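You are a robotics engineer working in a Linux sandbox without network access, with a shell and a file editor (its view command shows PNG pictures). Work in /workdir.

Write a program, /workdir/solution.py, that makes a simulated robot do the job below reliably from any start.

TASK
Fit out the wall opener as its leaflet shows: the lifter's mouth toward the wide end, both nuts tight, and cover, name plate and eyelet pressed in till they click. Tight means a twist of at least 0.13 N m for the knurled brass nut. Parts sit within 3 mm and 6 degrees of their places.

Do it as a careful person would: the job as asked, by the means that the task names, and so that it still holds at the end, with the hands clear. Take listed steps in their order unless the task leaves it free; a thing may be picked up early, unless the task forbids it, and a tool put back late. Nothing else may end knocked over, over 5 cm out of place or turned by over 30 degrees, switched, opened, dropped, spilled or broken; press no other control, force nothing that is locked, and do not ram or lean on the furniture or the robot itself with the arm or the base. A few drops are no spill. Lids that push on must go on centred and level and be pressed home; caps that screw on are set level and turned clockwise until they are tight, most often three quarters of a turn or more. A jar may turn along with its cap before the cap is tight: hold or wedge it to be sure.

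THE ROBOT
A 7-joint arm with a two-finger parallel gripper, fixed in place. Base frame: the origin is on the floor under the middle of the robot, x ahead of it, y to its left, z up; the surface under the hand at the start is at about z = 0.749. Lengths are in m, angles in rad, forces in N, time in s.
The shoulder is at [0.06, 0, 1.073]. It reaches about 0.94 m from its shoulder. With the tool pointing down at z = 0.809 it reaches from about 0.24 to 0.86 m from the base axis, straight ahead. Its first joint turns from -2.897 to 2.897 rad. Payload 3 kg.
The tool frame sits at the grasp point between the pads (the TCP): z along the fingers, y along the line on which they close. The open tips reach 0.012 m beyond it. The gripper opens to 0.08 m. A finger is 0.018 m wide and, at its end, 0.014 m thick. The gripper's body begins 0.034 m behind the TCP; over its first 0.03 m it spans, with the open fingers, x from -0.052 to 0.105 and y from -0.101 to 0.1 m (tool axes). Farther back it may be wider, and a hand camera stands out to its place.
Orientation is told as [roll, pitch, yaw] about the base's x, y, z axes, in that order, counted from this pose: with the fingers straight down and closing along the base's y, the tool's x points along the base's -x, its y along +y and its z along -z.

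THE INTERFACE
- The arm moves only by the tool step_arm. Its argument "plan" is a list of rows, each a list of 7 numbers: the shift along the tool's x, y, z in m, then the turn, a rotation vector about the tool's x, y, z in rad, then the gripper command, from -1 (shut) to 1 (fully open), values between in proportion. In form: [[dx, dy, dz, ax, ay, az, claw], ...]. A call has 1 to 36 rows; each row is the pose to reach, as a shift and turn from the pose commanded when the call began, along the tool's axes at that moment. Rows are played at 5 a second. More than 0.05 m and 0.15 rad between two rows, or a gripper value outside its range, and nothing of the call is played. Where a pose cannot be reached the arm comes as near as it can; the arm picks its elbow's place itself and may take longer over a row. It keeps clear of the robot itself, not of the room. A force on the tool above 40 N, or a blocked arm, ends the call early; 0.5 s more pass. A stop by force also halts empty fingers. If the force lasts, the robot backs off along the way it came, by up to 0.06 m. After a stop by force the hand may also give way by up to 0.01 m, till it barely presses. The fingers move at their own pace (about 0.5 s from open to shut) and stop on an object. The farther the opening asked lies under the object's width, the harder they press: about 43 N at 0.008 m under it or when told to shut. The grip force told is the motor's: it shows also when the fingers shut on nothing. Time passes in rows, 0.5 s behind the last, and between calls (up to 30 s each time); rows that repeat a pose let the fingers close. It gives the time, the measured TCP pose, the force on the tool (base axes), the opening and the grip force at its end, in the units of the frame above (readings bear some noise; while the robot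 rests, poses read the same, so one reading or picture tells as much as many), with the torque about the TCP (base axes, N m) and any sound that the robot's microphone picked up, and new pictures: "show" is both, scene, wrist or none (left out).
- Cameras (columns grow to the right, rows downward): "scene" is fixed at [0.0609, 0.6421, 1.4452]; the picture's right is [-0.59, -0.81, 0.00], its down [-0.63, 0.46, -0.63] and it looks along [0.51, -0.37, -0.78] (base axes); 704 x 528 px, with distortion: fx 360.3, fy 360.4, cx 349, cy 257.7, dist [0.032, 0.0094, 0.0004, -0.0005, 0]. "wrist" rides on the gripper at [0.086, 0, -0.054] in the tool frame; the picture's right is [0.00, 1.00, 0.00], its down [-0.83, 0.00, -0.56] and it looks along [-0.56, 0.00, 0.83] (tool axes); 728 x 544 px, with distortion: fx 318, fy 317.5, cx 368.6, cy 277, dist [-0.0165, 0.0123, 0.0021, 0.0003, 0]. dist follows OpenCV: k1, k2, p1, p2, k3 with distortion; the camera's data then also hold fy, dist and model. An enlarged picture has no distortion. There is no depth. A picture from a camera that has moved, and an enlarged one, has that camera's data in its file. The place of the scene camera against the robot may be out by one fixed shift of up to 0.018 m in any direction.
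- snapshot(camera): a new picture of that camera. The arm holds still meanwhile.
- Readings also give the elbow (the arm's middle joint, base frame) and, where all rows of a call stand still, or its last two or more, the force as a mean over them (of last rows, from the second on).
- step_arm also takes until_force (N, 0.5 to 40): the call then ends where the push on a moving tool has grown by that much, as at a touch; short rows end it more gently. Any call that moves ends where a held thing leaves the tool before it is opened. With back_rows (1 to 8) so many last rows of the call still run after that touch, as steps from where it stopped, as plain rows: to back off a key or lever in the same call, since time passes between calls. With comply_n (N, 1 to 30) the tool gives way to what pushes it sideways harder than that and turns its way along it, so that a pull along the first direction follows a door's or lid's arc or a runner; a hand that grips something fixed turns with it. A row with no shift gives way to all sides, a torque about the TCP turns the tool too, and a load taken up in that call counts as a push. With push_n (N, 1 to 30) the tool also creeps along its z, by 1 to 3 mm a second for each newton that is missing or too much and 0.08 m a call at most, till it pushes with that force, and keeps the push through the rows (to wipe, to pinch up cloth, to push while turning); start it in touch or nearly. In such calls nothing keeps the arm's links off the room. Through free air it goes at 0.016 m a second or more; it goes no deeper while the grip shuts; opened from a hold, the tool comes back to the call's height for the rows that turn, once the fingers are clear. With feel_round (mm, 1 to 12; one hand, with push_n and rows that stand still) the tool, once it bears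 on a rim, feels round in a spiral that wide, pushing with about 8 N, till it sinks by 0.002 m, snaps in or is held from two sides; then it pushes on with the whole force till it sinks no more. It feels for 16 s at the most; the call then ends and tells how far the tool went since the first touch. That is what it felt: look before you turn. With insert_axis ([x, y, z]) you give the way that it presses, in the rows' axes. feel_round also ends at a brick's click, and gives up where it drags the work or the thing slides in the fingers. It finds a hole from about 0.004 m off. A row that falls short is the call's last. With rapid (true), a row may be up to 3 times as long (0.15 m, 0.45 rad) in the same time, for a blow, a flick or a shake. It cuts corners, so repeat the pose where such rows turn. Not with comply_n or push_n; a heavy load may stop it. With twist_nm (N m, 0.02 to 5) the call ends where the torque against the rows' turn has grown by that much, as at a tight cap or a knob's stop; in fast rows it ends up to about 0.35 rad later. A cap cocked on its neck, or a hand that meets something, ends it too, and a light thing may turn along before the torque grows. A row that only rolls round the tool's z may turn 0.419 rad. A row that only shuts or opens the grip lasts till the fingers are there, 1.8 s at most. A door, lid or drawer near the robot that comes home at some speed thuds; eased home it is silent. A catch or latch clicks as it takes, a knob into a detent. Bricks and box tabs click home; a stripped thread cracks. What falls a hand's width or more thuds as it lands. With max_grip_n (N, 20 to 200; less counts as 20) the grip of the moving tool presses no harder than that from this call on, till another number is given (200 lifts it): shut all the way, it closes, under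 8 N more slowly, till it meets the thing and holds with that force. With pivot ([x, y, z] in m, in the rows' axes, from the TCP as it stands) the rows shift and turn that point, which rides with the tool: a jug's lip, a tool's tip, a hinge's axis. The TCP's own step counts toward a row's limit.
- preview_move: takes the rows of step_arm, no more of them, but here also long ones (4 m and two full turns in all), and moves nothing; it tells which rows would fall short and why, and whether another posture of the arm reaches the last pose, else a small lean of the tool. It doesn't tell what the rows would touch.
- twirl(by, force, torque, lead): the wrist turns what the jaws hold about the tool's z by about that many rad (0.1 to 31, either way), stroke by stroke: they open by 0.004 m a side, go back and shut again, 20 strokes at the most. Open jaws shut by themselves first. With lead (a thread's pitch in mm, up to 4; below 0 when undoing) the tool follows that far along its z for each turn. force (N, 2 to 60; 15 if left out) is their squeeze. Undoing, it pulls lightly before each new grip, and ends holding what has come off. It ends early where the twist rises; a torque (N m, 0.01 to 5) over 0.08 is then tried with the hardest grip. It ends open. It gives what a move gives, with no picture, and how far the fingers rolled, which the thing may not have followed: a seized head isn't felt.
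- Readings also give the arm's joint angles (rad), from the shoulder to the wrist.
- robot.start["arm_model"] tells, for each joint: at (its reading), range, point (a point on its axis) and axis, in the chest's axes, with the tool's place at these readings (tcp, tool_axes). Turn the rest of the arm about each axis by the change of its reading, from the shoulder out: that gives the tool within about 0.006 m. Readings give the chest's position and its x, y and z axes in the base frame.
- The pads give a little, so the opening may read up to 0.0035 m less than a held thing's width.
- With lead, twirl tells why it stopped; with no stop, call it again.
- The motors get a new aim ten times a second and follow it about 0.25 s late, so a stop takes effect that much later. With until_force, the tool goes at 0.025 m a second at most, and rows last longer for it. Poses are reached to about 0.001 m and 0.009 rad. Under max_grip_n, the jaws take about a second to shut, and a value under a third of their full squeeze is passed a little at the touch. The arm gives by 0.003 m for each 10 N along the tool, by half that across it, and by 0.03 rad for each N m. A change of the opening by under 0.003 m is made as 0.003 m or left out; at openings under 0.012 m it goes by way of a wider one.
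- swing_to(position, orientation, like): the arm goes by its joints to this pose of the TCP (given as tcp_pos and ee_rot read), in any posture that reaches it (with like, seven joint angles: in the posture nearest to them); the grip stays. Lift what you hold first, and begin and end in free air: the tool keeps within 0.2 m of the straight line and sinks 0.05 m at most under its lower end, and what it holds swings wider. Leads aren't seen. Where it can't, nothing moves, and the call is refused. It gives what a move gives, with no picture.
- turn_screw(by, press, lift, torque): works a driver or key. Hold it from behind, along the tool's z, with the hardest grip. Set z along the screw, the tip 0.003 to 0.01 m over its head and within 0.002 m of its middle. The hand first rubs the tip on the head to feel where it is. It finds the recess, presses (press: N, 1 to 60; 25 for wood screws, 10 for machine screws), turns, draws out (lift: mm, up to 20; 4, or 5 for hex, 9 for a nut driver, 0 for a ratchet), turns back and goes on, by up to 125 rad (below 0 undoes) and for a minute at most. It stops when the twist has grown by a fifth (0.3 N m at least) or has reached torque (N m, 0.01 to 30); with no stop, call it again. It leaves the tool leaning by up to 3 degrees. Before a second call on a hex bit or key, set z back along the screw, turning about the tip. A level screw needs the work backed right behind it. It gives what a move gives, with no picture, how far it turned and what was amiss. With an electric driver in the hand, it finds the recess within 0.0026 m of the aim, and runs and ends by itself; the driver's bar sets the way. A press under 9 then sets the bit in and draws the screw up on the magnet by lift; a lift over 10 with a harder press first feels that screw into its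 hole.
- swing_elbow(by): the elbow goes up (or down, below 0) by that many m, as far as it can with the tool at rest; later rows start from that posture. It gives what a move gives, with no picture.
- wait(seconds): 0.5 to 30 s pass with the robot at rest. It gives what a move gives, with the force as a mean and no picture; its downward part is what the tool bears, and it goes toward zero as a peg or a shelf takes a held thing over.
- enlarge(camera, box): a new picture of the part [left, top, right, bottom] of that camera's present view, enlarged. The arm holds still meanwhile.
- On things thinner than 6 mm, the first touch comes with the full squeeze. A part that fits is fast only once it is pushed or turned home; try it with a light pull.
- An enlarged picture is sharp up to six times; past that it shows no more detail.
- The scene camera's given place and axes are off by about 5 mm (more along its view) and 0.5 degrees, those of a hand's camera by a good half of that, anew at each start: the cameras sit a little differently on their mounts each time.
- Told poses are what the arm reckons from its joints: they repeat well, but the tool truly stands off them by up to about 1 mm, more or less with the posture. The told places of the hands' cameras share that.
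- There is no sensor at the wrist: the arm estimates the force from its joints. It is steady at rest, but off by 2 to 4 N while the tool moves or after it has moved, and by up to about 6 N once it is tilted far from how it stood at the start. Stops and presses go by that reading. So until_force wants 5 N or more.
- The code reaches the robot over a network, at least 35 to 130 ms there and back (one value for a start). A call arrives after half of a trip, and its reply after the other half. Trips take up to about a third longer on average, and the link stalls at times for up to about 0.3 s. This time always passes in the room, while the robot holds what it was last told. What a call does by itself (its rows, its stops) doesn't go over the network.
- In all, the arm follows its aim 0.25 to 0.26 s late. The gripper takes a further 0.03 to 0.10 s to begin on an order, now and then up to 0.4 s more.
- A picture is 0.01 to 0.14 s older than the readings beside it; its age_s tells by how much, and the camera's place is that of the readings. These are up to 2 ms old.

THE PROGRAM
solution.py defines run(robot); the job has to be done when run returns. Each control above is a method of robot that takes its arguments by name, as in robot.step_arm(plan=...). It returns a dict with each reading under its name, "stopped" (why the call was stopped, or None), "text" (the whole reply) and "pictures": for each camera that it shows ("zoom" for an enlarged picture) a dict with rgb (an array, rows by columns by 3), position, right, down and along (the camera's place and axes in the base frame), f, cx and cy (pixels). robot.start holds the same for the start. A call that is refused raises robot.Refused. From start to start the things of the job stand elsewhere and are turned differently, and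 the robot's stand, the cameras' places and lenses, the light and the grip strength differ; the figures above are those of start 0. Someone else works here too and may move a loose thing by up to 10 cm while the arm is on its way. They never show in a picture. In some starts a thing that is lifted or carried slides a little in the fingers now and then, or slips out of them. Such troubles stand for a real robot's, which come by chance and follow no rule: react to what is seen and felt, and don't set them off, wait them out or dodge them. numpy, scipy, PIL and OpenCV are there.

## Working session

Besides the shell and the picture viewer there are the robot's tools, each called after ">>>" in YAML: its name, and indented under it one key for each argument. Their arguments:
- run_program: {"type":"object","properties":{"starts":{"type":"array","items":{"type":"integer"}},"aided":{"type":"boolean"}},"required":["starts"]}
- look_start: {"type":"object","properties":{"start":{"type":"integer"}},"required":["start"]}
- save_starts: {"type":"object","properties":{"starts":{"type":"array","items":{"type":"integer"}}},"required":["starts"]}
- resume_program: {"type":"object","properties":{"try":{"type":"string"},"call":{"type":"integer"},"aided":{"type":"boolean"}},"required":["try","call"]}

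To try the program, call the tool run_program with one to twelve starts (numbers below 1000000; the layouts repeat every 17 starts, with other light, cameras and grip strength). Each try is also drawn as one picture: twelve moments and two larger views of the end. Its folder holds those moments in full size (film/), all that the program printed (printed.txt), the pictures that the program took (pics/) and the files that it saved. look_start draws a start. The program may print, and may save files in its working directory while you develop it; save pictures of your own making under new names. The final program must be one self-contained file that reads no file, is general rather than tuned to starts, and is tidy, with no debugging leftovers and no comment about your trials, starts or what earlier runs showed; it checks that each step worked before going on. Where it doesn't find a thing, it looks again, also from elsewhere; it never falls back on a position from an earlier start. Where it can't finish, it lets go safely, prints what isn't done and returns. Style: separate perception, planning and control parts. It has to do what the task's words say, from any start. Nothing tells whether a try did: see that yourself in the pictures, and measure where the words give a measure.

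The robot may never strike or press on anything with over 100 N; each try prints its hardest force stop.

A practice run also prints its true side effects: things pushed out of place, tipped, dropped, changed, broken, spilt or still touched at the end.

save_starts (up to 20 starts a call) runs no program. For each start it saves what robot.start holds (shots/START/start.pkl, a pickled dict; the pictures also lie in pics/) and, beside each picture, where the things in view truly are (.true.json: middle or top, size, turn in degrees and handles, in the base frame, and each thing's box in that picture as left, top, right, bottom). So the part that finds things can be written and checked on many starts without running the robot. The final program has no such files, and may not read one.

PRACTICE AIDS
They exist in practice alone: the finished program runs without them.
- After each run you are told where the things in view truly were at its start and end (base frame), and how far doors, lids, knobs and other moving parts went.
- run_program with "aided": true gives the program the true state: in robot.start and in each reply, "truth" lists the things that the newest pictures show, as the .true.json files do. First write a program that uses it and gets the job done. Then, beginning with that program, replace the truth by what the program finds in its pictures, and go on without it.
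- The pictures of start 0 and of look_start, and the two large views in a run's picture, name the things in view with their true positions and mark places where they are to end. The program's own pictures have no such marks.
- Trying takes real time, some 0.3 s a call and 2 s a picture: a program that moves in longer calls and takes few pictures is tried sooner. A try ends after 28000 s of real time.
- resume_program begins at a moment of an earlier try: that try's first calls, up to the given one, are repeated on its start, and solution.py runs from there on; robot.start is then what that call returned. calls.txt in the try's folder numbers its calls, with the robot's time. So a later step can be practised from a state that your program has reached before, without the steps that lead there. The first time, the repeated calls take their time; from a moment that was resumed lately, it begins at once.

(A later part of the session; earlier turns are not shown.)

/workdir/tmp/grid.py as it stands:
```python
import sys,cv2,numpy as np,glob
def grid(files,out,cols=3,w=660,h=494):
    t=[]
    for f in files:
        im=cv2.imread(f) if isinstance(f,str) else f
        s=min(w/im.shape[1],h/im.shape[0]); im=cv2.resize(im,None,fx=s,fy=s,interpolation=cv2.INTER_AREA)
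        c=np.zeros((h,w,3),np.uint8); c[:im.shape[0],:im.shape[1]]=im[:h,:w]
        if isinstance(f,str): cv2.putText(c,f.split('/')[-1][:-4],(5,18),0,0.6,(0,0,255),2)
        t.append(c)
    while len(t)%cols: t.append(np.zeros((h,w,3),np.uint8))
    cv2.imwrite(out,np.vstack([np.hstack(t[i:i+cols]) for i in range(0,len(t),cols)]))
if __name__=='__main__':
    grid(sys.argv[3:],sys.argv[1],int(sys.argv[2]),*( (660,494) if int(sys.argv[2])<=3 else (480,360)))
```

```bash
cd /workdir && cat src/m_*.py src/n_*.py src/o_*.py
```

```text
# ======================================================================================
# Planning
# ======================================================================================

# Hand poses have their origin at the TCP, z up along the fingers and the camera on the -x side.
TOOL_IN_HAND = np.diag([-1.0, 1.0, -1.0, 1.0])


class Kinematics:
    """The arm's geometry, from the model that the robot gives of itself."""

    JOINT_MARGIN = 0.1

    def __init__(self, start):
        model = start["arm_model"]
        chest = np.eye(4)
        chest[:3, :3], chest[:3, 3] = np.transpose(start["chest axes"]), start["chest position"]
        self.angles = np.array(model["at"])
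        self.limits = np.array(model["range"])
        self.points = apply(chest, model["point"])
        self.axes = unit(np.array(model["axis"]) @ chest[:3, :3].T)
        tool = np.eye(4)
        tool[:3, :3] = Rotation.from_matrix(np.transpose(model["tool_axes"])).as_matrix()
        tool[:3, 3] = model["tcp"]
        self.hand = chest @ tool @ TOOL_IN_HAND
        self.shoulder, elbow, wrist = self.points[[1, 3, 5]]
        self.length = np.linalg.norm(elbow - self.shoulder) + np.linalg.norm(wrist - elbow)
        x, y, self.wrist_height = apply(inverse(self.hand), wrist)
        self.wrist_offset = np.hypot(x, y)

    def azimuth(self, pose):
        return np.arctan2(*(pose[:3, 3] - self.shoulder)[1::-1])

    def winding(self, pose):
        """The hand's yaw against the arm's direction, within the last joint's one turn."""
        middle = -self.limits[6].mean()
        return middle + wrap(yaw_of(pose) - self.azimuth(pose) - middle)

    def wrist(self, pose):
        """The place of the wrist joint, which stands off the hand's axis toward the shoulder."""
        on_axis = apply(pose, (0, 0, self.wrist_height))
        back = self.shoulder - on_axis
        return on_axis + self.wrist_offset * unit(back - (back @ pose[:3, 2]) * pose[:3, 2])

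    def slack(self, pose):
        """How far the arm is from being fully stretched at a hand pose."""
        return self.length - np.linalg.norm(self.wrist(pose) - self.shoulder)

    def forward(self, angles):
        """The hand's pose and the Jacobian at these joint angles."""
        motion, points, axes = np.eye(4), [], []
        for point, axis, turn in zip(self.points, self.axes, angles - self.angles):
            points.append(apply(motion, point))
            axes.append(motion[:3, :3] @ axis)
            joint = np.eye(4)
            joint[:3, :3] = cv2.Rodrigues(axis * turn)[0]
            joint[:3, 3] = point - joint[:3, :3] @ point
            motion = motion @ joint
        pose = motion @ self.hand
        return pose, np.c_[np.cross(axes, pose[:3, 3] - np.array(points)), axes].T

    def solve(self, pose, angles, fixed):
        """Joint angles for a hand pose, from a guess in which one joint stays as it is, or None."""
        angles, moving = np.array(angles, float), np.arange(7) != fixed
        for _ in range(30):
            reached, jacobian = self.forward(angles)
            error = np.r_[pose[:3, 3] - reached[:3, 3],
                          cv2.Rodrigues(pose[:3, :3] @ reached[:3, :3].T)[0].ravel()]
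            if np.abs(error).max() < 1e-3:
                return angles
            slopes = jacobian[:, moving]
            step = np.linalg.solve(slopes.T @ slopes + 1e-4 * np.eye(6), slopes.T @ error)
            angles[moving] += step / max(1, np.abs(step).max() / 0.5)
        return None

    def posture(self, pose, swivel=False):
        """Elbow-up joint angles for a hand pose, well inside their ranges, or None. With `swivel`
        the elbow may lean aside where the last joint alone cannot turn the hand far enough."""
        low, high = (self.limits + [self.JOINT_MARGIN, -self.JOINT_MARGIN]).T
        angles = self.solve(pose, [self.azimuth(pose), 0.5, 0, 1.7, 0, 0.9, -self.winding(pose)], 2)
        if angles is not None:
            angles[6] = (low[6] + high[6]) / 2 + wrap(angles[6] - (low[6] + high[6]) / 2)
            if swivel and not low[6] < angles[6] < high[6]:
                angles[6] = np.clip(angles[6], low[6], high[6])
                angles = self.solve(pose, angles, 6)
        return angles if angles is not None and (low <= angles).all() and (angles <= high).all() else None

    def turn(self, start, last_joint, goal):
        """The change of yaw from start to goal, the way round that the last joint allows."""
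        turn = wrap(yaw_of(goal) - yaw_of(start))
        if abs(turn) < 0.3:
            return turn
        posture = self.posture(goal, swivel=True)
        wound = last_joint - (-self.winding(goal) if posture is None else posture[6])
        return turn + 2 * np.pi * round((wound + self.azimuth(goal) - self.azimuth(start) - turn) / (2 * np.pi))


def path(start, goal, turn, step, turn_step=0.13):
    """Poses on the straight way to the goal, with the yaw changing by `turn` on the way."""
    yaw = yaw_of(start)
    lean = pose_of(yaw=-yaw)[:3, :3] @ start[:3, :3]
    change = Rotation.from_matrix(lean.T @ pose_of(yaw=-yaw - turn)[:3, :3] @ goal[:3, :3]).as_rotvec()
    shift = goal[:3, 3] - start[:3, 3]
    count = int(np.ceil(max(1, np.linalg.norm(shift) / step, (abs(turn) + np.linalg.norm(change)) / turn_step)))
    poses = []
    for share in np.arange(1, count + 1) / count:
        pose = pose_of(start[:3, 3] + share * shift, yaw + share * turn)
        pose[:3, :3] = pose[:3, :3] @ lean @ Rotation.from_rotvec(share * change).as_matrix()
        poses.append(pose)
    return poses


def box_points(xs, ys, zs, spacing):
    """Points all over the faces of a box, in mm."""
    steps = [np.linspace(low, high, int(np.ceil(abs(high - low) / spacing)) + 1) for low, high in (xs, ys, zs)]
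    points = np.array(list(itertools.product(*steps)))
    return points[np.isin(points[:, 0], xs) | np.isin(points[:, 1], ys) | np.isin(points[:, 2], zs)]


TIP_LENGTH, TIP_HALF_WIDTH = 12.2 * MM, 9 * MM
HAND_BOXES = [((-21, 21), (-103, 103), (35, 60)), ((-26, 26), (-104, 104), (60, 85)),
              ((-32, 32), (-107, 107), (85, 130)), ((29, 53), (-17, 17), (47, 85)),
              ((-102, -74), (-14, 14), (52, 87)), ((-111, -30), (-14, 14), (61, 104)),
              ((-46, 46), (-46, 46), (115, 240)), ((-37, 37), (-95, -46), (115, 152))]


@functools.cache
def hand_points(opening, room):
    """Points on the hand at an opening, with some room around the fingers and more around the rest."""
    inner, extra = opening / MM / 2, room / MM
    boxes = [((-wide - extra, wide + extra), (side * inner, side * (inner + thick + extra)), heights, spacing)
             for side in (-1, 1) for wide, thick, heights, spacing in (
                 (9, 14, (-12.2, 6), 2), (10, 21, (6, 15), 5), (11, 28, (15, 35), 5))]
    grown = (2 + 4 * extra) * np.array([-1, 1])
    boxes += [(*(np.array(box) + grown), 9) for box in HAND_BOXES]
    points = np.vstack([box_points(*box) for box in boxes])
    return points[(points[:, 2] > -12) | (np.abs(points[:, 0]) <= 9)] * MM


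class Terrain:
    """A map of how high things stand around the plaque, each grown by its uncertainty."""

    GRAIN, SPAN = 0.5 * MM, 0.6

    def __init__(self, plaque, standing, things):
        """`standing` are points on unknown things; `things` are (shape, pose, margin)."""
        self.origin = plaque[:2, 3] - self.SPAN
        self.table = plaque[2, 3] - PLAQUE_HEIGHT
        self.heights = np.full([round(2 * self.SPAN / self.GRAIN)] * 2, self.table, np.float32)
        for outline, height in ((JIG_OUTLINE, JIG_HEIGHT), (PLAQUE_OUTLINE, PLAQUE_HEIGHT)):
            cells = self.cells(apply(plaque, at_height(outline, 0) * MM))
            cv2.fillPoly(self.heights, [cells], self.table + height)
            cv2.polylines(self.heights, [cells], True, self.table + height, round(2 * MM / self.GRAIN))
        unknown = np.zeros_like(self.heights)
        for point in standing[standing[:, 2].argsort()]:
            cv2.circle(unknown, self.cells(point).tolist(), round(3 * MM / self.GRAIN), point[2] + 3 * MM, -1)
        np.maximum(self.heights, unknown, out=self.heights)
        for shape, pose, margin in [(PLAQUE, plaque, 1.5 * MM), *things]:
            for solid in shape.solids:
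                self.add(solid, pose, margin)

    def cells(self, points):
        return np.clip(np.round((points[..., :2] - self.origin) / self.GRAIN), 0,
                       len(self.heights) - 1).astype(np.int32)

    def add(self, solid, pose, margin):
        corners = apply(pose, solid.corners)
        (x0, y0), (x1, y1) = self.cells(np.array([corners.min(0) - margin, corners.max(0) + margin]))
        places = self.origin + self.GRAIN * np.dstack(np.meshgrid(np.arange(x0, x1 + 1), np.arange(y0, y1 + 1)))
        planes = solid.planes @ inverse(pose)
        rise = np.where(np.abs(planes[:, 2]) < 1e-6, 1e-6, planes[:, 2])
        levels = -(places @ planes[:, :2].T + planes[:, 3]) / rise
        top, bottom = levels[..., rise > 0].min(2), levels[..., rise < 0].max(2)
        disc = cv2.getStructuringElement(cv2.MORPH_ELLIPSE, [2 * round(margin / self.GRAIN) + 1] * 2)
        patch = self.heights[y0:y1 + 1, x0:x1 + 1]
        np.maximum(patch, cv2.dilate(np.float32(np.where(top > bottom, top, 0)), disc), out=patch)

    def spare(self, points):
        """How far these points could all sink before one meets something; below 0 if one does."""
        cells = self.cells(points)
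        return (points[:, 2] - self.heights[cells[:, 1], cells[:, 0]]).min()


@dataclass(frozen=True)
class Grip:
    """How the fingers take a part: the width between them and the height of their tips over its
    underside; the hand's yaw and the TCP's place on the part; how unwelcome this grip is; how much
    wider the fingers open; and the range of leans in which it is fit to seat the part."""
    width: float
    tips: float
    yaw: float = 0.0
    x: float = 0.0
    y: float = 0.0
    cost: float = 0.0
    play: float = 11 * MM
    leans: tuple = (-16 * DEG, 45 * DEG)

    def hand(self, lean):
        """The hand's pose in the part's frame, leaning about the line on which the fingers close."""
        height = self.tips + TIP_LENGTH * np.cos(lean) + TIP_HALF_WIDTH * abs(np.sin(lean))
        return pose_of((self.x, self.y, height), self.yaw, lean)

    @property
    def opening(self):
        return self.width + self.play


def with_narrow(*grips):
    """The grips, and each again with the fingers barely open, for cramped places."""
    return [*grips, *(replace(grip, play=5 * MM, cost=grip.cost + 1.5) for grip in grips)]


NO_SEATING = (np.inf, -np.inf)
GRIPS = {
    MAGNET: with_narrow(Grip(25 * MM, 5.8 * MM, leans=(-10 * DEG, 10 * DEG)),
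                        Grip(25 * MM, 2.5 * MM, cost=-0.1, leans=NO_SEATING)),
    COVER: with_narrow(Grip(39.8 * MM, 7.5 * MM)),
    PLATE: with_narrow(*[Grip(26 * MM, 7.5 * MM, yaw, y=y * MM, cost=(y / 9) ** 2)
                         for yaw in (-np.pi / 2, np.pi / 2) for y in (0, -9, 9, -16, 16)],
                       *[Grip(60 * MM, 7.5 * MM, yaw, x=x * MM, cost=0.8 + abs(x - 3) / 4)
                         for yaw in (0, np.pi) for x in (3, -2, 9)]),
    EYELET: with_narrow(Grip(24 * MM, 9.5 * MM)),
    LIFTER: with_narrow(*[Grip(40 * MM, 7.5 * MM, yaw, x=x * MM, cost=abs(x - 2) / 4)
                          for yaw in (0, np.pi) for x in (2, -5, 9)],
                        *[Grip(26 * MM, 7 * MM, yaw, y=y * MM, cost=3 + abs(y) / 9, leans=NO_SEATING)
                          for yaw in (-np.pi / 2, np.pi / 2) for y in (0, -8, 8)]),
    NUT: with_narrow(Grip(20.6 * MM, 7.5 * MM)),
}
LEANS = np.array([0, 8, -8, 15, -15, 22, -22, 29, -29, 36, 43]) * DEG
STROKE_OPENING = 27 * MM


@dataclass
class Transfer:
    """Hand poses that take a part and that hold it at its goal."""
    grip: Grip
    pick: np.ndarray
    place: np.ndarray
    cost: float


@dataclass
class Stroke:
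    """A clockwise turn of the hand about a nut, from the hand pose `start`."""
    start: np.ndarray
    angle: float
    cost: float


class Planner:
    """Chooses grips and routes that the arm can reach and that keep the hand off everything."""

    LEAST_SLACK, EASY_SLACK = 5 * MM, 35 * MM
    REGRIP_COST = 2.5
    WRIST = 0.07 * unit(box_points((-1, 1), (-1, 1), (-1, 1), 0.4))

    def __init__(self, kinematics, terrain):
        self.kinematics, self.terrain = kinematics, terrain

    def spare(self, pose, opening, room=0.0):
        hand = apply(pose, hand_points(round(opening, 3), room))
        return self.terrain.spare(np.vstack([hand, self.kinematics.wrist(pose) + self.WRIST]))

    def cost(self, pose, opening):
        """How unwelcome a hand pose is; infinite if it is out of reach or meets something."""
        slack = self.kinematics.slack(pose)
        if slack < self.LEAST_SLACK:
            return np.inf
        strain = max(0.0, self.EASY_SLACK - slack) / 0.01
        for room, cramp in ((0.0, np.inf), (1.2 * MM, 4.0), (3 * MM, 1.0)):
            if self.spare(pose, opening, room) < 0:
                return strain + cramp
        return strain

    def holds(self, kind, pose, grip, lean):
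        """The (cost, hand pose) pairs that can hold a part at a pose."""
        yaws = np.arange(0, 360, 6) * DEG if kind.is_round else [0.0]
        hands = [pose @ pose_of(yaw=yaw) @ grip.hand(lean) for yaw in yaws]
        costs = [self.cost(hand, grip.opening) for hand in hands]
        return [(cost, hand) for cost, hand in zip(costs, hands) if np.isfinite(cost)]

    def holder(self, kind, pose):
        """A function of grip and lean that lists the holds of a part at a pose."""
        return functools.cache(functools.partial(self.holds, kind, pose))

    def seater(self, seat, plaque):
        """A function of grip and lean that lists the holds from which a part can be seated."""
        goal = seat.pose(plaque, seat.mouth if seat.kind is MAGNET else seat.home)
        strokes = functools.cache(functools.partial(self.strokes, goal))

        @functools.cache
        def places(grip, lean):
            if not grip.leans[0] <= lean <= grip.leans[1]:
                return []
            if seat.kind is NUT:
                return [(stroke.cost, stroke.start) for stroke in strokes(lean)]
            return self.holds(seat.kind, goal, grip, lean)

        return places

    def transfer(self, kind, picks, places):
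        """The best grip and lean with a hold among the picks and one among the places."""
        winding, posture = self.kinematics.winding, self.kinematics.posture
        ways = [(grip.cost + abs(lean) / (12 * DEG), grip, lean) for grip in GRIPS[kind] for lean in LEANS]
        best = Transfer(None, None, None, np.inf)
        for awkward, grip, lean in sorted(ways, key=lambda way: way[0]):
            if awkward >= best.cost or not picks(grip, lean):
                continue
            options = [(cost + self.strain(pick), pick) for cost, pick in
                       sorted(picks(grip, lean), key=lambda hold: hold[0] + 0.1 * abs(winding(hold[1]) - 1))[:12]]
            cost1, pick = min(options, key=lambda option: option[0])
            ranked = sorted(((awkward + cost1 + cost2 + 0.2 * abs(winding(pick) - winding(place)), place)
                             for cost2, place in places(grip, lean)), key=lambda option: option[0])
            for cost, place in ranked:
                if cost < best.cost and posture(place) is not None:
                    best = Transfer(grip, pick, place, cost)
        return best

    def strain(self, pose):
        """What it costs the arm to take up a hand pose: more with the elbow aside."""
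        if self.kinematics.posture(pose) is not None:
            return 0.0
        return np.inf if self.kinematics.posture(pose, swivel=True) is None else 1.5

    def free_spots(self, kind, plaque, near, count):
        """Poses on the bench in front of the jig where a part fits, at the nearest few places."""
        ground = box_points((-1, 1), (-1, 1), (0, 0), 0.1)
        ground = ground[np.linalg.norm(ground, axis=1) <= 1] * (np.abs(kind.corners).max(0) + 14 * MM)
        places = [plaque @ pose_of((x, y, -PLAQUE_HEIGHT)) for x in np.arange(-0.12, 0.11, 0.03)
                  for y in (-0.135, -0.17, -0.205)]
        yaws = [0.0] if kind.is_round else np.arange(0, 360, 45) * DEG
        free = [[place @ pose_of(yaw=yaw) for yaw in yaws
                 if self.terrain.spare(apply(place @ pose_of(yaw=yaw), ground)) > -MM]
                for place in sorted(places, key=lambda place: flat_distance(place, near))]
        return sum([poses for poses in free if poses][:count], [])

    def next_transfer(self, seat, plaque, source):
        """How to take a part to its seat or, where that is far harder, to a spot for a new grip.
        Tells whether the transfer ends at the seat; it has no grip if there is no way at all."""
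        kind = seat.kind
        picks, seatings = self.holder(kind, source), self.seater(seat, plaque)
        best = direct = self.transfer(kind, picks, seatings)
        least = direct.cost - self.REGRIP_COST
        for spot in self.free_spots(kind, plaque, source, 4) if least > 0 else []:
            there = self.holder(kind, spot)
            onward = self.transfer(kind, there, seatings).cost
            if onward < least:
                first = self.transfer(kind, picks, there)
                if first.cost + onward < least:
                    best, least = first, first.cost + onward - 0.3
        return best, best is direct

    def strokes(self, nut, lean, step=2 * DEG):
        """The strokes by which the open hand can turn about a nut at this pose."""
        hand = GRIPS[NUT][0].hand(lean)
        low, high = self.kinematics.limits[6]
        yaws = self.kinematics.azimuth(nut) - np.arange(low + 0.2, high - 0.2, step)
        poses = [pose_of(nut[:3, 3], yaw) @ hand for yaw in yaws]
        slacks = [self.kinematics.slack(pose) for pose in poses]
        free = [slack > 2 * self.LEAST_SLACK and self.spare(pose, STROKE_OPENING) >= 0
                for pose, slack in zip(poses, slacks)]

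        def cramped(k):
            posture = self.kinematics.posture(poses[k])
            return posture is None or abs(posture[6] + self.kinematics.winding(poses[k])) > np.pi / 2

        strokes = []
        for run in [list(run) for is_free, run in itertools.groupby(range(len(poses)), free.__getitem__) if is_free]:
            for _ in range(2):
                run = list(itertools.dropwhile(cramped, run))[::-1]
            run = run[:round(70 * DEG / step) + 1]
            if len(run) * step > 16 * DEG:
                angle = (len(run) - 1) * step
                strain = max(0.0, self.EASY_SLACK - min(slacks[k] for k in run)) / 0.02
                strokes.append(Stroke(poses[run[0]], angle, max(0.0, 180 * DEG / angle - 3) + strain))
        return strokes

    def best_stroke(self, nut):
        options = [(stroke.cost + abs(lean) / (12 * DEG), stroke)
                   for lean in LEANS for stroke in self.strokes(nut, lean)]
        return min(options, key=lambda option: option[0])[1] if options else None

    def route(self, start, goal, turn, opening, load):
        """Poses from above the start to above the goal, as low as is clear for the hand and for
        `load`, points in the hand's frame."""
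        level = max(start[2, 3], goal[2, 3])
        start, goal = raised(start, level - start[2, 3]), raised(goal, level - goal[2, 3])
        ways = [[(start, goal, turn)]]
        for share in (0.0, 0.3, 0.7, 1.0):
            place = start[:3, 3] + share * (goal[:3, 3] - start[:3, 3])
            before, after = (shifted(pose, place - pose[:3, 3]) for pose in (start, goal))
            ways.append([(start, before, 0.0), (before, after, turn), (after, goal, 0.0)])
        options = []
        for legs in ways:
            poses = [start] + [pose for leg in legs for pose in path(*leg, 8 * MM, 0.06)]
            spare = min(min(self.spare(pose, opening, 1.2 * MM), self.terrain.spare(apply(pose, load)))
                        for pose in poses)
            lift = max(0.0, 10 * MM - spare)
            short = max(0.0, 3 * MM - min(self.kinematics.slack(raised(pose, lift)) for pose in poses))
            rows = [start] + [pose for leg in legs for pose in [*path(*leg, 0.025), leg[1]]]
            options.append((lift + 20 * short + 0.1 * MM * len(poses), [raised(pose, lift) for pose in rows]))
        return min(options, key=lambda option: option[0])[1]
```

```bash
cd /workdir && cat src/p_*.py src/q_*.py tmp/spy.py tmp/lib.py
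```

```text
# ======================================================================================
# Control
# ======================================================================================

class Setback(Exception):
    """A step did not work as planned, and may be tried again."""


class Arm:
    """Moves the hand through poses in the base frame and keeps its latest reading."""

    MOST_ROWS = 36

    def __init__(self, robot):
        self.robot = robot
        self.kinematics = Kinematics(robot.start)
        self.clicks = 0
        self.note(robot.start)
        self.aim, self.opening = self.pose, self.gap

    def note(self, reading):
        roll, pitch, yaw = reading["ee_rot"]
        self.pose = pose_of(reading["tcp_pos"], yaw, pitch, roll)
        self.last_joint = reading["joint angles"][6]
        self.gap = reading["finger_gap"]
        self.twist = reading["ft_torque"][2]
        self.clicks += any(sound in str(reading.get("heard")) for sound in ("snap", "click"))
        self.stopped = reading.get("stopped") or next((key for key in reading if "out of reach" in key), None)

    def play(self, poses, openings=None, **options):
        """Go through the poses; tells whether the last one was reached without a stop."""
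        openings = openings or [self.opening] * len(poses)
        rows = list(zip(poses, np.clip(2 * np.array(openings) / FULL_OPENING - 1, -1, 1).tolist()))
        self.opening = openings[-1]
        for first in range(0, len(rows), self.MOST_ROWS):
            batch = rows[first:first + self.MOST_ROWS]
            origin = inverse(self.aim @ TOOL_IN_HAND)
            plan = [[*twist_of(origin @ pose @ TOOL_IN_HAND).tolist(), claw] for pose, claw in batch]
            self.note(self.robot.step_arm(plan=plan, **options))
            self.aim = self.pose if self.stopped else batch[-1][0]
            if self.stopped:
                return False
        return True

    def turn_to(self, goal):
        return self.kinematics.turn(self.pose, self.last_joint, goal)

    def move(self, goal, step=0.03, **options):
        """Go straight to a pose through free air."""
        self.aim = self.pose
        return self.play(path(self.aim, goal, self.turn_to(goal), step) + [goal], **options)

    def settle(self, goal, tolerance):
        """Go to a nearby pose, and again until the arm stands within the tolerance of it."""
        for _ in range(5):
            miss = twist_of(inverse(goal) @ self.pose)
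            if np.linalg.norm(miss[:3]) < tolerance and np.abs(miss[3:]).max() < 0.01:
                break
            if not self.move(goal, 0.01):
                return False
        return True

    def rise(self, height, step=0.02, **options):
        """Go straight up, or down if the height is below zero."""
        start, goal = self.aim, raised(self.aim, height)
        reached = self.play(path(start, goal, 0.0, step) + [goal], **options)
        if not reached:
            self.aim = raised(start, self.pose[2, 3] - start[2, 3])
        return reached

    def push(self, depth, force):
        """Go down by the depth at most; tells whether something pushed back with this force."""
        return not self.rise(-depth, 2 * MM, until_force=force)

    def relax(self):
        """Stop bearing down on what is under the hand."""
        if self.pose[2, 3] - self.aim[2, 3] > 1 * MM:
            self.rise(self.pose[2, 3] - self.aim[2, 3])

    def set_opening(self, opening, **options):
        self.play([self.aim] * 2, [opening] * 2, **options)

    def swing(self, goal):
        """Go by the joints to a pose in free air, ending with the elbow up."""
        posture = self.kinematics.posture(goal, swivel=True)
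        if posture is None:
            return False
        try:
            self.note(self.robot.swing_to(
                position=goal[:3, 3].tolist(), like=posture.tolist(),
                orientation=Rotation.from_matrix(goal[:3, :3]).as_euler("xyz").tolist()))
        except self.robot.Refused:
            return False
        self.aim = self.pose if self.stopped else goal
        return not self.stopped


class Fitter:
    """Carries out the leaflet's steps."""

    STATIONS = [(0.2, -0.11), (0.0, -0.11), (-0.2, -0.11)]
    EYE_HEIGHT, SAFE_HEIGHT, HOVER = 0.38, 0.2, 0.04

    def __init__(self, robot):
        self.arm = Arm(robot)
        self.eyes = Eyes(robot, self.arm)
        self.bench = Bench(robot.start["pictures"]["scene"])
        self.kind = self.grip = self.held = None

    # ---- Looking around ----

    def travel(self, goal):
        """Take the empty hand to a pose over the top of everything."""
        arm, safe = self.arm, self.bench.table() + self.SAFE_HEIGHT
        if arm.pose[2, 3] < safe - 5 * MM:
            arm.move(raised(arm.pose, safe - arm.pose[2, 3]), 0.04)
        above = raised(goal, max(0.0, safe - goal[2, 3]))
        if not (arm.swing(above) or arm.move(above)) or not (above[2, 3] == goal[2, 3] or arm.move(goal, 0.04)):
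            raise Setback("the arm did not get to its place")

    def overlook(self, point):
        """Put the camera high over a point on the bench."""
        kinematics = self.arm.kinematics
        for pitch, winding in itertools.product((34, 24, 12, 0), (0, 180, 90, -90)):
            hand = pose_of(yaw=kinematics.azimuth(pose_of(point)) + winding * DEG, pitch=pitch * DEG)
            hand[:3, 3] = point - apply(hand @ self.eyes.mount, (0, 0, self.EYE_HEIGHT))
            if kinematics.slack(hand) > 0.03 and kinematics.posture(hand) is not None:
                self.travel(hand)
                if self.arm.opening < FULL_OPENING - MM:
                    self.arm.set_opening(FULL_OPENING)
                return
        raise Setback("no view of that place can be reached")

    def stations(self):
        return [apply(self.bench.plaque, (x, y, -PLAQUE_HEIGHT)) for x, y in self.STATIONS]

    def survey(self):
        """Measure the plaque, the parts and all that stands near them from three stations."""
        arm, bench, shots = self.arm, self.bench, []
        for station in self.stations():
            self.overlook(station)
            if self.eyes.mount_support < 0.85:
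                self.eyes.calibrate()
            centre = arm.aim
            shots.append([self.eyes.snapshot()])
            for bearing in arm.kinematics.azimuth(centre) + np.array([135, -135]) * DEG:
                arm.move(shifted(centre, 0.035 * np.array([np.cos(bearing), np.sin(bearing), 0])))
                shots[-1].append(self.eyes.snapshot())
        for view in sum(shots, []):
            view.pose = view.hand @ self.eyes.mount
        if not bench.measure_plaque([views[0] for views in shots]):
            raise Setback("the plaque is not in sight")
        sightings = [sighting for views in (shots[1], shots[0], shots[2]) for sighting in bench.note_parts(views[0])]
        bench.note_standing(np.vstack([standing_points(views, bench.table()) for views in shots]), sightings)

    def locate(self, kind):
        """Find a loose part of a kind: where it was last seen, and then from all the stations."""
        bench = self.bench
        known = sorted((other for other in bench.loose if other.kind is kind), key=lambda other: -other.score)
        for point in [other.pose[:3, 3] for other in known[:2]] + self.stations():
            self.overlook(point)
            for sighting in bench.note_parts(self.eyes.snapshot(bench.fitted())):
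                found = sighting.kind is kind and self.inspect(sighting, 5 * MM)
                if found:
                    return found
        raise Setback(f"no {kind.name} is in sight")

    def inspect(self, sighting, span):
        kind = sighting.kind
        view = self.eyes.zoom(apply(sighting.pose, (0, 0, kind.height / 2)), kind.radius + span + 8 * MM,
                              self.bench.fitted())
        return self.bench.confirm(view, sighting, span)

    # ---- Taking and carrying ----

    def take(self, seat):
        """Grip the part for a seat; returns its transfer and whether that ends at the seat."""
        arm, bench, kind = self.arm, self.bench, seat.kind
        sighting = self.locate(kind)
        for _ in range(3):
            planner = Planner(arm.kinematics, bench.terrain(sighting))
            transfer, direct = planner.next_transfer(seat, bench.plaque, sighting.pose)
            if transfer.grip is None:
                raise Setback(f"the {kind.name} cannot be reached")
            log('PLAN', seat.name, direct, transfer.grip, round(transfer.cost, 1), 'lean', round(np.arcsin(-transfer.pick[2, 0]) / DEG))  #DEV
            self.travel(raised(transfer.pick, self.HOVER))
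            arm.set_opening(transfer.grip.opening)
            planned, sighting = sighting, self.inspect(sighting, 12 * MM)
            if sighting is None:
                raise Setback(f"the {kind.name} is no longer where it was")
            change = sighting.pose @ inverse(planned.pose)
            if flat_distance(sighting.pose, planned.pose) < 5 * MM and abs(yaw_of(change)) < 5 * DEG:
                break
        else:
            raise Setback(f"the {kind.name} does not stay in its place")
        pick = change @ transfer.pick
        arm.settle(raised(pick, kind.height + 3 * MM), 1 * MM)
        if arm.push(arm.pose[2, 3] - pick[2, 3], 9):
            raise Setback(f"the fingers met something beside the {kind.name}")
        arm.set_opening(0.0, max_grip_n=NUT_SQUEEZE if kind is NUT else 200)
        self.kind, self.grip = kind, transfer.grip
        self.held = inverse(raised(pick, arm.pose[2, 3] - pick[2, 3])) @ sighting.pose
        if abs(arm.gap - transfer.grip.width + 1.5 * MM) > 3.5 * MM:
            raise Setback(f"the fingers did not close on the {kind.name}")
        bench.loose.remove(sighting)
        return transfer, direct

    def check_hold(self):
        if self.arm.gap < self.grip.width - 6 * MM:
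            kind, self.held = self.kind, None
            self.bench.loose.append(Sighting(kind, pose_of((*self.arm.pose[:2, 3], self.bench.table())), 1.0))
            raise Setback(f"the {kind.name} slipped out of the fingers")

    def carry(self, goal):
        """Lift the held part as little as will do and take it to the hand pose `goal`."""
        arm = self.arm
        load = apply(self.held, np.vstack([solid.points for solid in self.kind.shape.solids]))
        planner = Planner(arm.kinematics, self.bench.terrain())
        route = planner.route(arm.aim, goal, arm.turn_to(goal), self.grip.width, load)
        arrived = arm.play(path(arm.aim, route[0], 0.0, 0.015) + route + path(route[-1], goal, 0.0, 0.015) + [goal])
        self.check_hold()
        if not arrived:
            raise Setback(f"the arm was stopped while it carried the {self.kind.name}")

    def let_go(self, rise=HOVER):
        self.arm.relax()
        self.arm.set_opening(self.grip.opening)
        self.held = None
        self.arm.rise(rise)

    def set_down(self, place):
        """Stand the held part on the bench at the hand pose `place`."""
        self.carry(raised(place, 12 * MM))
        self.arm.push(14 * MM, 6)
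        self.check_hold()
        self.bench.loose.append(Sighting(self.kind, self.arm.pose @ self.held, 1.0))
        self.let_go()

    # ---- Seating ----

    def line_up(self, seat, place):
        """Bring the held part over its seat, by pictures that show both. Returns the height of
        the hand at which the part's underside is level with the plaque's top."""
        arm, bench, kind = self.arm, self.bench, seat.kind
        hover = max(seat.mouth, 0) + 12 * MM
        part = place @ self.held
        self.carry(raised(place, bench.plaque[2, 3] + hover - part[2, 3]))
        for _ in range(4):
            part = arm.pose @ self.held
            view = self.eyes.zoom(apply(part, (0, 0, -6 * MM)), max(55 * MM, kind.radius + 15 * MM), bench.fitted())
            part, support = find_held(view, kind, arm.pose, part)
            self.held = inverse(arm.pose) @ part
            view.blockers.append((kind.shape, part))
            if support < 0.25 or not bench.follow_plaque(view):
                raise Setback(f"the {kind.name} and its seat cannot be made out")
            goal = seat.pose(bench.plaque, 0.0)
            if kind.is_round:
                goal = pose_of(goal[:3, 3], yaw_of(part))
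            goal = goal @ inverse(self.held)
            miss = twist_of(inverse(raised(goal, hover)) @ arm.pose)
            if np.linalg.norm(miss[:3]) < 3.5 * MM and np.abs(miss[3:]).max() < 3 * DEG:
                break
            arm.move(raised(goal, hover), 0.01)
            self.check_hold()
        arm.settle(raised(goal, seat.mouth + 2 * MM if kind is not MAGNET else 2 * MM), 0.4 * MM)
        self.check_hold()
        return goal[2, 3]

    def insert(self, seat, place):
        """Lower the held part into its seat; a push fit is pressed till it clicks."""
        arm, kind = self.arm, seat.kind
        zero = self.line_up(seat, place)
        clicks = arm.clicks
        stop = seat.mouth - 0.5 * MM if kind is MAGNET else seat.home
        arm.push(arm.pose[2, 3] - zero - stop + (1 if kind is MAGNET else 5) * MM, 7)
        log('depth', round((arm.pose[2, 3] - zero) * 1e3, 1), arm.clicks - clicks)  #DEV
        if kind in (COVER, PLATE, EYELET):
            for force in (18, 30):
                if arm.clicks == clicks:
                    arm.push(20 * MM, force)
                    log('depth', round((arm.pose[2, 3] - zero) * 1e3, 1), arm.clicks - clicks)  #DEV
        self.check_hold()
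        if arm.clicks == clicks and arm.pose[2, 3] - zero > stop + 2 * MM:
            raise Setback(f"the {seat.name} did not go into its seat")
        self.let_go()

    def turn_nut(self, stroke, nut, height):
        """One stroke, with the shut hand sinking by the thread's pitch; returns how far it turned."""
        arm = self.arm
        start = arm.aim
        poses = [raised(nut @ pose_of(yaw=-angle) @ inverse(nut) @ start, -NUT_PITCH * angle / (2 * np.pi))
                 for angle in np.linspace(0, stroke.angle, int(stroke.angle / 0.14) + 2)[1:]]
        arm.play(poses)

    def screw(self, seat, place):
        """Set the held nut on its stud and turn it, stroke by stroke, till it is tight."""
        arm, bench = self.arm, self.bench
        zero = self.line_up(seat, place)
        arm.push(9 * MM, 6)
        self.check_hold()
        height = arm.pose[2, 3] - zero
        log('nut contact', round(height * 1e3, 1))  #DEV
        if not 10.5 * MM < height < 13.2 * MM:
            raise Setback("the nut did not sit on its stud")
        nut = seat.pose(bench.plaque, seat.home)
        planner = Planner(arm.kinematics, bench.terrain())
        lean = LEANS[np.abs(LEANS - np.arcsin(-place[2, 0])).argmin()]
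        stroke = min(planner.strokes(nut, lean), key=lambda other: abs(wrap(yaw_of(other.start) - yaw_of(place))))
        best = planner.best_stroke(nut)
        hand = raised(arm.aim, -1.5 * MM)
        turned, twists = 0.0, []
        while turned < 9 * 2 * np.pi:
            sunk = min(turned / (2 * np.pi) * NUT_PITCH, height - seat.home)
            angles = np.linspace(0, stroke.angle, int(stroke.angle / 0.14) + 2)
            poses = [nut @ pose_of(yaw=-angle) @ inverse(nut) @ hand for angle in angles]
            if turned:
                back = poses[::-1]
                arm.play([arm.aim] + back + [poses[0]] * 2, [STROKE_OPENING] * (len(back) + 1) + [0.0] * 2)
                self.check_hold()
            before = arm.twist
            arm.play(poses[1:])
            twists.append(arm.twist - before)
            turned += stroke.angle
            hand = raised(stroke.start, height - seat.home - min(turned / (2 * np.pi) * NUT_PITCH, height - seat.home))
            if turned > 5 * 2 * np.pi and np.mean(twists[-5:]) > 0.2:
                break
        log('turned', round(turned / 2 / np.pi, 2), np.round(twists, 2))  #DEV
        self.grip = replace(self.grip, play=STROKE_OPENING - self.grip.width)
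        self.let_go()

    def look_at_seat(self, seat):
        view = self.eyes.zoom(seat.pose(self.bench.plaque, seat.home + seat.kind.height / 2)[:3, 3],
                              seat.kind.radius + 25 * MM, self.bench.fitted())

    def fit(self, seat):
        for _ in range(3):
            transfer, direct = self.take(seat)
            if direct:
                break
            self.set_down(transfer.place)
        (self.screw if seat.kind is NUT else self.insert)(seat, transfer.place)
        self.look_at_seat(seat)
        self.bench.seated.append(seat)


NUT_SQUEEZE = 33


def run(robot):
    fitter = Fitter(robot)
    fitter.survey()
    for seat in LEAFLET:
        for attempt in range(3):
            try:
                fitter.fit(seat)
                break
            except Setback as setback:
                print(seat.name, setback)
                if fitter.held is not None:
                    return
        else:
            return
    fitter.overlook(fitter.bench.plaque[:3, 3]); fitter.eyes.snapshot()


import pickle, builtins, time as _time
_LOG=open('log.txt','w')
def log(*a): builtins.print(*a,file=_LOG,flush=True)
def print(*a): log('PRINT',*a); builtins.print(*a)
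_KNOWN={'stopped','text','clock','tcp_pos','ee_rot','contact_force','mean force','ft_torque','finger_gap','grip_force','joint angles','elbow','chest position','chest axes','pictures','truth',"joints allow a turn about the tool's z of"}
class Spy:
    def __init__(s,robot):
        s._r=robot; s.start=robot.start; s.Refused=robot.Refused; s.n=0; s.last={k:v for k,v in robot.start.items() if k!='pictures'}; s.data=[]; s.truth=robot.start.get('truth')
    def __getattr__(s,name):
        f=getattr(s._r,name)
        def call(**k):
            try: o=f(**k)
            except s._r.Refused as e: log('   REFUSED',name,e); raise
            s.n+=1
            if o.get('truth'): s.truth=o['truth']
            if name in('snapshot','enlarge'):
                p=dict(list(o['pictures'].values())[0]); p['rgb']=cv2.imencode('.png',p['rgb'])[1]
                s.data.append(dict(n=s.n,cam=k['camera'],pic=p,o=s.last,truth=o.get('truth'))); log('   #%d'%s.n,name,k.get('camera'),k.get('box',''),'pic',len(s.data)-1)
            elif 'tcp_pos' in o:
                s.last={k:v for k,v in o.items() if k!='pictures'}
                log('   #%d'%s.n,name[:5],len(k.get('plan',[])),{a:b for a,b in k.items() if a not in('plan','position','orientation','like')} or '',o['clock'],o['tcp_pos'],np.round(np.array(o['ee_rot'])/DEG,1),'F',np.round(o.get('mean force',o['contact_force']),1),'Tz',o['ft_torque'][2],o['finger_gap'],o['grip_force'],np.round(o['joint angles'],1) if name!='step_arm' or len(k['plan'])>7 else '',(o['stopped'] or '')[:70],{a:str(b)[:60] for a,b in o.items() if a not in _KNOWN and not a.startswith('stopped')} or '')
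            return o
        return call
_run=run
def run(robot):
    global SPY
    SPY=Spy(robot); t=_time.process_time()
    try: _run(SPY)
    finally: pickle.dump(dict(data=SPY.data,start=robot.start),open('data.pkl','wb')); log('cpu',_time.process_time()-t)
import sys,glob,pickle,json,os; sys.path.insert(0,'/workdir/tmp')
for _f in sorted(glob.glob('/workdir/src/[a-y]_*.py')): exec(compile(open(_f).read(),_f,'exec'))
from grid import grid
def draw(v,shape,pose,col=(0,0,255),im=None):
    im=v.rgb[...,::-1].copy() if im is None else im
    rows,px,n,s=v.edges(shape,inverse(v.pose)@pose)
    for p in px: cv2.circle(im,tuple(np.round(p*16).astype(int)),20,col,-1,cv2.LINE_AA,4)
    return im
np.set_printoptions(suppress=True,linewidth=170)
def hand(d): r,p,y=d['o']['ee_rot']; return pose_of(d['o']['tcp_pos'],y,p,r)
def load(r):
    r=r if r.startswith('runs') else glob.glob(f'/workdir/runs/{r}')[0]
    Z=pickle.load(open(r+'/data.pkl','rb'))
    for d in Z['data']: d['pic']['rgb']=cv2.imdecode(d['pic']['rgb'],1)
    return Z['data'],Z['start']
NAMES={'pot magnet':'magnet','walnut magnet cover':'cover','green name plate':'name plate','brass hanging eyelet':'eyelet','hooded iron lifter':'lifter','knurled brass nut':'nut'}
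def mount_of(D,s):
    d=[d for d in D if d['pic']['f']>400][0]
    m=inverse(hand(dict(o=s)))@told_pose(s['pictures']['wrist']); v=View(d['pic'],m)
    F,sc=search_pose(v,FINGER_MARKS,[np.eye(4)],shift_grid(np.eye(3),[7*MM]*3,0.7*MM),0.7*MM)
    F,su=fit_pose([v],FINGER_MARKS,F,[2*MM]*3+[0]*3)
    return inverse(F)@m,su
def wview(d,m): H=hand(d); return View(d['pic'],H@m,[(finger_shape(d['o']['finger_gap']),H)])
def truth_plaque(D):
    t=[t for d in D for t in d['truth'] or [] if t['name']=='opener plaque'][0]; return pose_of((*t['centre'][:2],0.7688),t['yaw']*DEG)
```

```bash
cd /workdir && ls runs/016_start12; grep -n 'nut contact\|turned' runs/016_start12/log.txt | cut -c1-900; n=$(grep -n 'nut contact' runs/016_start12/log.txt | head -1 | cut -d: -f1); sed -n "$((n-8)),$((n+12))p" runs/016_start12/log.txt | cut -c1-230; m=$(grep -n '^turned' runs/016_start12/log.txt | head -1 | cut -d: -f1); sed -n "$((m-14)),$((m+3))p" runs/016_start12/log.txt | cut -c1-230; cat runs/016_start12/printed.txt | tail -30
```

```text
calls.txt
data.pkl
film
film.png
log.txt
pics
printed.txt
solution.py
232:nut contact 12.7
338:turned 9.13 [ 0.06  0.03  0.11 -0.18 -0.02 -0.15 -0.01 -0.14  0.   -0.05 -0.03 -0.01
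372:nut contact 13.2
held slid [-0.1 -0.1  0.7  0.  -0.9 -0. ] 0.91
follow [-0.57  0.04 -0.07  0.    0.   -1.46] 0.84
   #163 step_ 2  260.2 [0.4412, 0.6298, 0.8042] [ 0.  -0.2 30. ] F [ 0.6 -0.5 -0.1] Tz 0.11 0.0194 25.8   
   #164 step_ 2  261.1 [0.441, 0.6309, 0.8039] [-0.4  0.4 30.5] F [ 0.6 -0.2 -0.2] Tz 0.17 0.0194 25.6   
   #165 step_ 2  262.1 [0.4413, 0.6296, 0.8038] [ 0.  -0.2 30.5] F [ 1.1  1.3 -0.8] Tz 0.04 0.0194 25.8   
   #166 step_ 2  263.3 [0.4412, 0.6305, 0.8044] [ 0.1  0.3 30. ] F [ 0.9  0.3 -0.3] Tz 0.14 0.0194 26.0   
   #167 step_ 2  264.2 [0.4406, 0.6307, 0.8036] [ 0.   0.1 30.6] F [ 1.1 -0.2 -0.3] Tz 0.07 0.0194 25.8   
   #168 step_ 6 {'until_force': 6} 265.7 [0.4406, 0.6306, 0.8006] [ 0.   0.1 30.6] F [-0.1 -0.3  1.1] Tz 0.14 0.0194 26.4  stopped in row 5: the force on the tool changed by as much as was aske 
nut contact 12.7
   #169 step_ 8  268.7 [0.4406, 0.6305, 0.8005] [  0.    0.1 -31.5] F [ 0.4 -0.9  3.4] Tz 0.2 0.0194 26.2 [ 1.3  1.  -0.4  1.3  0.4  0.9  1.4]  
   #170 step_ 12  272.3 [0.4404, 0.6305, 0.8008] [ 0.  -0.3 30.6] F [ 0.3  0.1 -0.8] Tz 0.06 0.0198 26.5 [ 1.2  0.9 -0.2  1.3  0.2  0.9  0.4]  
   #171 step_ 8  274.4 [0.4405, 0.6304, 0.8006] [  0.   -0.2 -31.7] F [ 0.7 -0.5 -0.1] Tz 0.09 0.0198 26.0 [ 1.3  1.  -0.4  1.3  0.4  0.9  1.4]  
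   #172 step_ 12  277.8 [0.4407, 0.6306, 0.8004] [ 0.  -0.2 30.4] F [ 2.1 -0.6 -0. ] Tz 0.06 0.0202 25.8 [ 1.2  0.9 -0.2  1.3  0.2  0.9  0.4]  
   #173 step_ 8  280.7 [0.4407, 0.6302, 0.8003] [  0.   -0.1 -31.3] F [ 0.5 -1.7  0.5] Tz 0.17 0.0202 26.1 [ 1.3  1.  -0.4  1.3  0.4  0.9  1.4]  
   #174 step_ 12  284.5 [0.4405, 0.6299, 0.8012] [-0.1 -0.3 30.5] F [ 2.5  0.3 -0.4] Tz 0.19 0.0198 26.4 [ 1.2  0.9 -0.2  1.3  0.2  0.9  0.4]  
   #175 step_ 8  286.7 [0.4398, 0.6304, 0.8011] [  0.   -0.1 -31.5] F [ 0.7 -0.8  1. ] Tz 0.01 0.0194 25.5 [ 1.3  1.  -0.4  1.3  0.4  0.9  1.4]  
   #176 step_ 12  291.2 [0.4407, 0.6305, 0.8011] [ 0.  -0.2 30.5] F [-0.2  0.7  1.2] Tz 0.3 0.0198 26.0 [ 1.2  0.9 -0.2  1.3  0.2  0.9  0.4]  
   #177 step_ 8  293.3 [0.4409, 0.6299, 0.8011] [  0.   -0.2 -31.4] F [ 0.  -0.6  2.1] Tz 0.28 0.0198 26.7 [ 1.3  1.  -0.4  1.3  0.4  0.9  1.4]  
   #178 step_ 12  296.9 [0.4406, 0.6305, 0.8] [-0.1 -0.1 30.8] F [ 0.6 -0.5 -0.5] Tz 0.17 0.0202 26.0 [ 1.2  0.9 -0.2  1.3  0.2  0.9  0.4]  
   #179 step_ 8  299.1 [0.4406, 0.6299, 0.7999] [ -0.1  -0.1 -31.3] F [ 0.6 -1.1 -1.1] Tz 0.02 0.0202 26.6 [ 1.3  1.  -0.4  1.3  0.4  0.9  1.4]  
   #180 step_ 12  302.6 [0.4404, 0.6306, 0.8001] [ 0.  -0.3 30.4] F [ 1.4  0.9 -0.2] Tz 0.08 0.0198 25.5 [ 1.2  0.9 -0.2  1.3  0.2  0.9  0.4]  
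   #260 step_ 12  538.6 [0.4405, 0.63, 0.7926] [-0.2  0.  30.8] F [0.2 0.8 0.6] Tz 0.27 0.0198 26.0 [ 1.2  1.  -0.2  1.3  0.2  0.9  0.4]  
   #261 step_ 8  540.9 [0.4406, 0.63, 0.7923] [  0.   -0.1 -31.3] F [-1.3 -1.7 -1.4] Tz 0.25 0.0194 25.9 [ 1.3  1.  -0.4  1.3  0.4  0.9  1.4]  
   #262 step_ 12  544.7 [0.4407, 0.6305, 0.7933] [-0.2 -0.2 30.4] F [0.7 0.9 1. ] Tz 0.28 0.0202 25.8 [ 1.2  1.  -0.2  1.3  0.3  0.9  0.4]  
   #263 step_ 8  546.8 [0.4407, 0.6302, 0.7934] [  0.    0.  -31.3] F [ 0.6 -1.2  0.8] Tz 0.13 0.0194 26.0 [ 1.3  1.  -0.4  1.3  0.5  0.9  1.3]  
   #264 step_ 12  550.6 [0.4399, 0.6304, 0.7931] [-0.2 -0.1 30.7] F [ 0.3 -0.  -0.2] Tz 0.35 0.0202 25.9 [ 1.2  1.  -0.2  1.3  0.2  0.9  0.4]  
   #265 step_ 8  552.8 [0.44, 0.6302, 0.7933] [  0.1   0.1 -31.4] F [ 1.5 -1.7 -0.1] Tz 0.1 0.0194 25.9 [ 1.3  1.  -0.4  1.3  0.4  0.9  1.4]  
   #266 step_ 12  556.8 [0.4403, 0.6301, 0.7929] [ 0.  -0.3 30.5] F [-0.1  0.   0.9] Tz 0.37 0.0198 26.0 [ 1.2  1.  -0.2  1.3  0.3  0.9  0.4]  
   #267 step_ 8  559.0 [0.441, 0.6297, 0.7931] [  0.2  -0.1 -31.4] F [ 2.4  0.8 -0.5] Tz 0.08 0.0194 25.6 [ 1.3  1.  -0.4  1.3  0.5  0.9  1.3]  
   #268 step_ 12  562.7 [0.4405, 0.6302, 0.7929] [-0.1 -0.1 30.9] F [ 0.9 -1.   0.1] Tz 0.17 0.0198 25.5 [ 1.2  1.  -0.2  1.3  0.2  0.9  0.4]  
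   #269 step_ 8  564.9 [0.4402, 0.6302, 0.793] [  0.2   0.  -31.6] F [-0.1 -1.4  0.4] Tz 0.02 0.0194 26.0 [ 1.3  1.  -0.4  1.3  0.5  0.9  1.4]  
   #270 step_ 12  568.6 [0.4409, 0.6301, 0.7931] [ 0.  -0.1 30.7] F [0.8 0.  0.1] Tz 0.13 0.0198 26.0 [ 1.2  1.  -0.2  1.3  0.3  0.9  0.4]  
   #271 step_ 8  570.8 [0.44, 0.6303, 0.7933] [  0.2   0.  -31.4] F [ 1.2 -1.4  0.6] Tz 0.17 0.0194 26.3 [ 1.3  1.  -0.4  1.3  0.4  0.9  1.4]  
   #272 step_ 12  574.5 [0.4402, 0.6299, 0.7936] [ 0.   0.  30.5] F [ 0.7 -0.5  1.2] Tz 0.2 0.0198 25.9 [ 1.2  1.  -0.2  1.3  0.3  0.9  0.4]  
   #273 step_ 8  576.7 [0.4409, 0.6301, 0.7934] [  0.    0.  -31.5] F [ 2.  -1.8  0.3] Tz 0.09 0.0194 25.9 [ 1.3  1.  -0.4  1.3  0.5  0.9  1.4]  
turned 9.13 [ 0.06  0.03  0.11 -0.18 -0.02 -0.15 -0.01 -0.14  0.   -0.05 -0.03 -0.01
  0.08 -0.03 -0.14 -0.01  0.03 -0.08 -0.03 -0.12 -0.12 -0.02 -0.08  0.2
 -0.09 -0.08 -0.03 -0.06 -0.02 -0.11 -0.03 -0.17 -0.08 -0.09 -0.06  0.25
  0.25  0.08  0.06 -0.06  0.01  0.13  0.19 -0.01  0.05 -0.02 -0.02 -0.15
lifter the lifter slipped out of the fingers
second nut the nut did not sit on its stud
```

```bash
cd /workdir && for r in 011 012 013; do echo == $r; ls runs/${r}_start0; wc -l runs/${r}_start0/printed.txt; done; tail -60 runs/013_start0/printed.txt | cut -c1-260
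```

```text
== 011
calls.txt
data.pkl
film
film.png
log.txt
pics
printed.txt
solution.py
0 runs/011_start0/printed.txt
== 012
calls.txt
data.pkl
film
film.png
log.txt
pics
printed.txt
solution.py
0 runs/012_start0/printed.txt
== 013
calls.txt
data.pkl
film
film.png
log.txt
pics
printed.txt
solution.py
0 runs/013_start0/printed.txt
```

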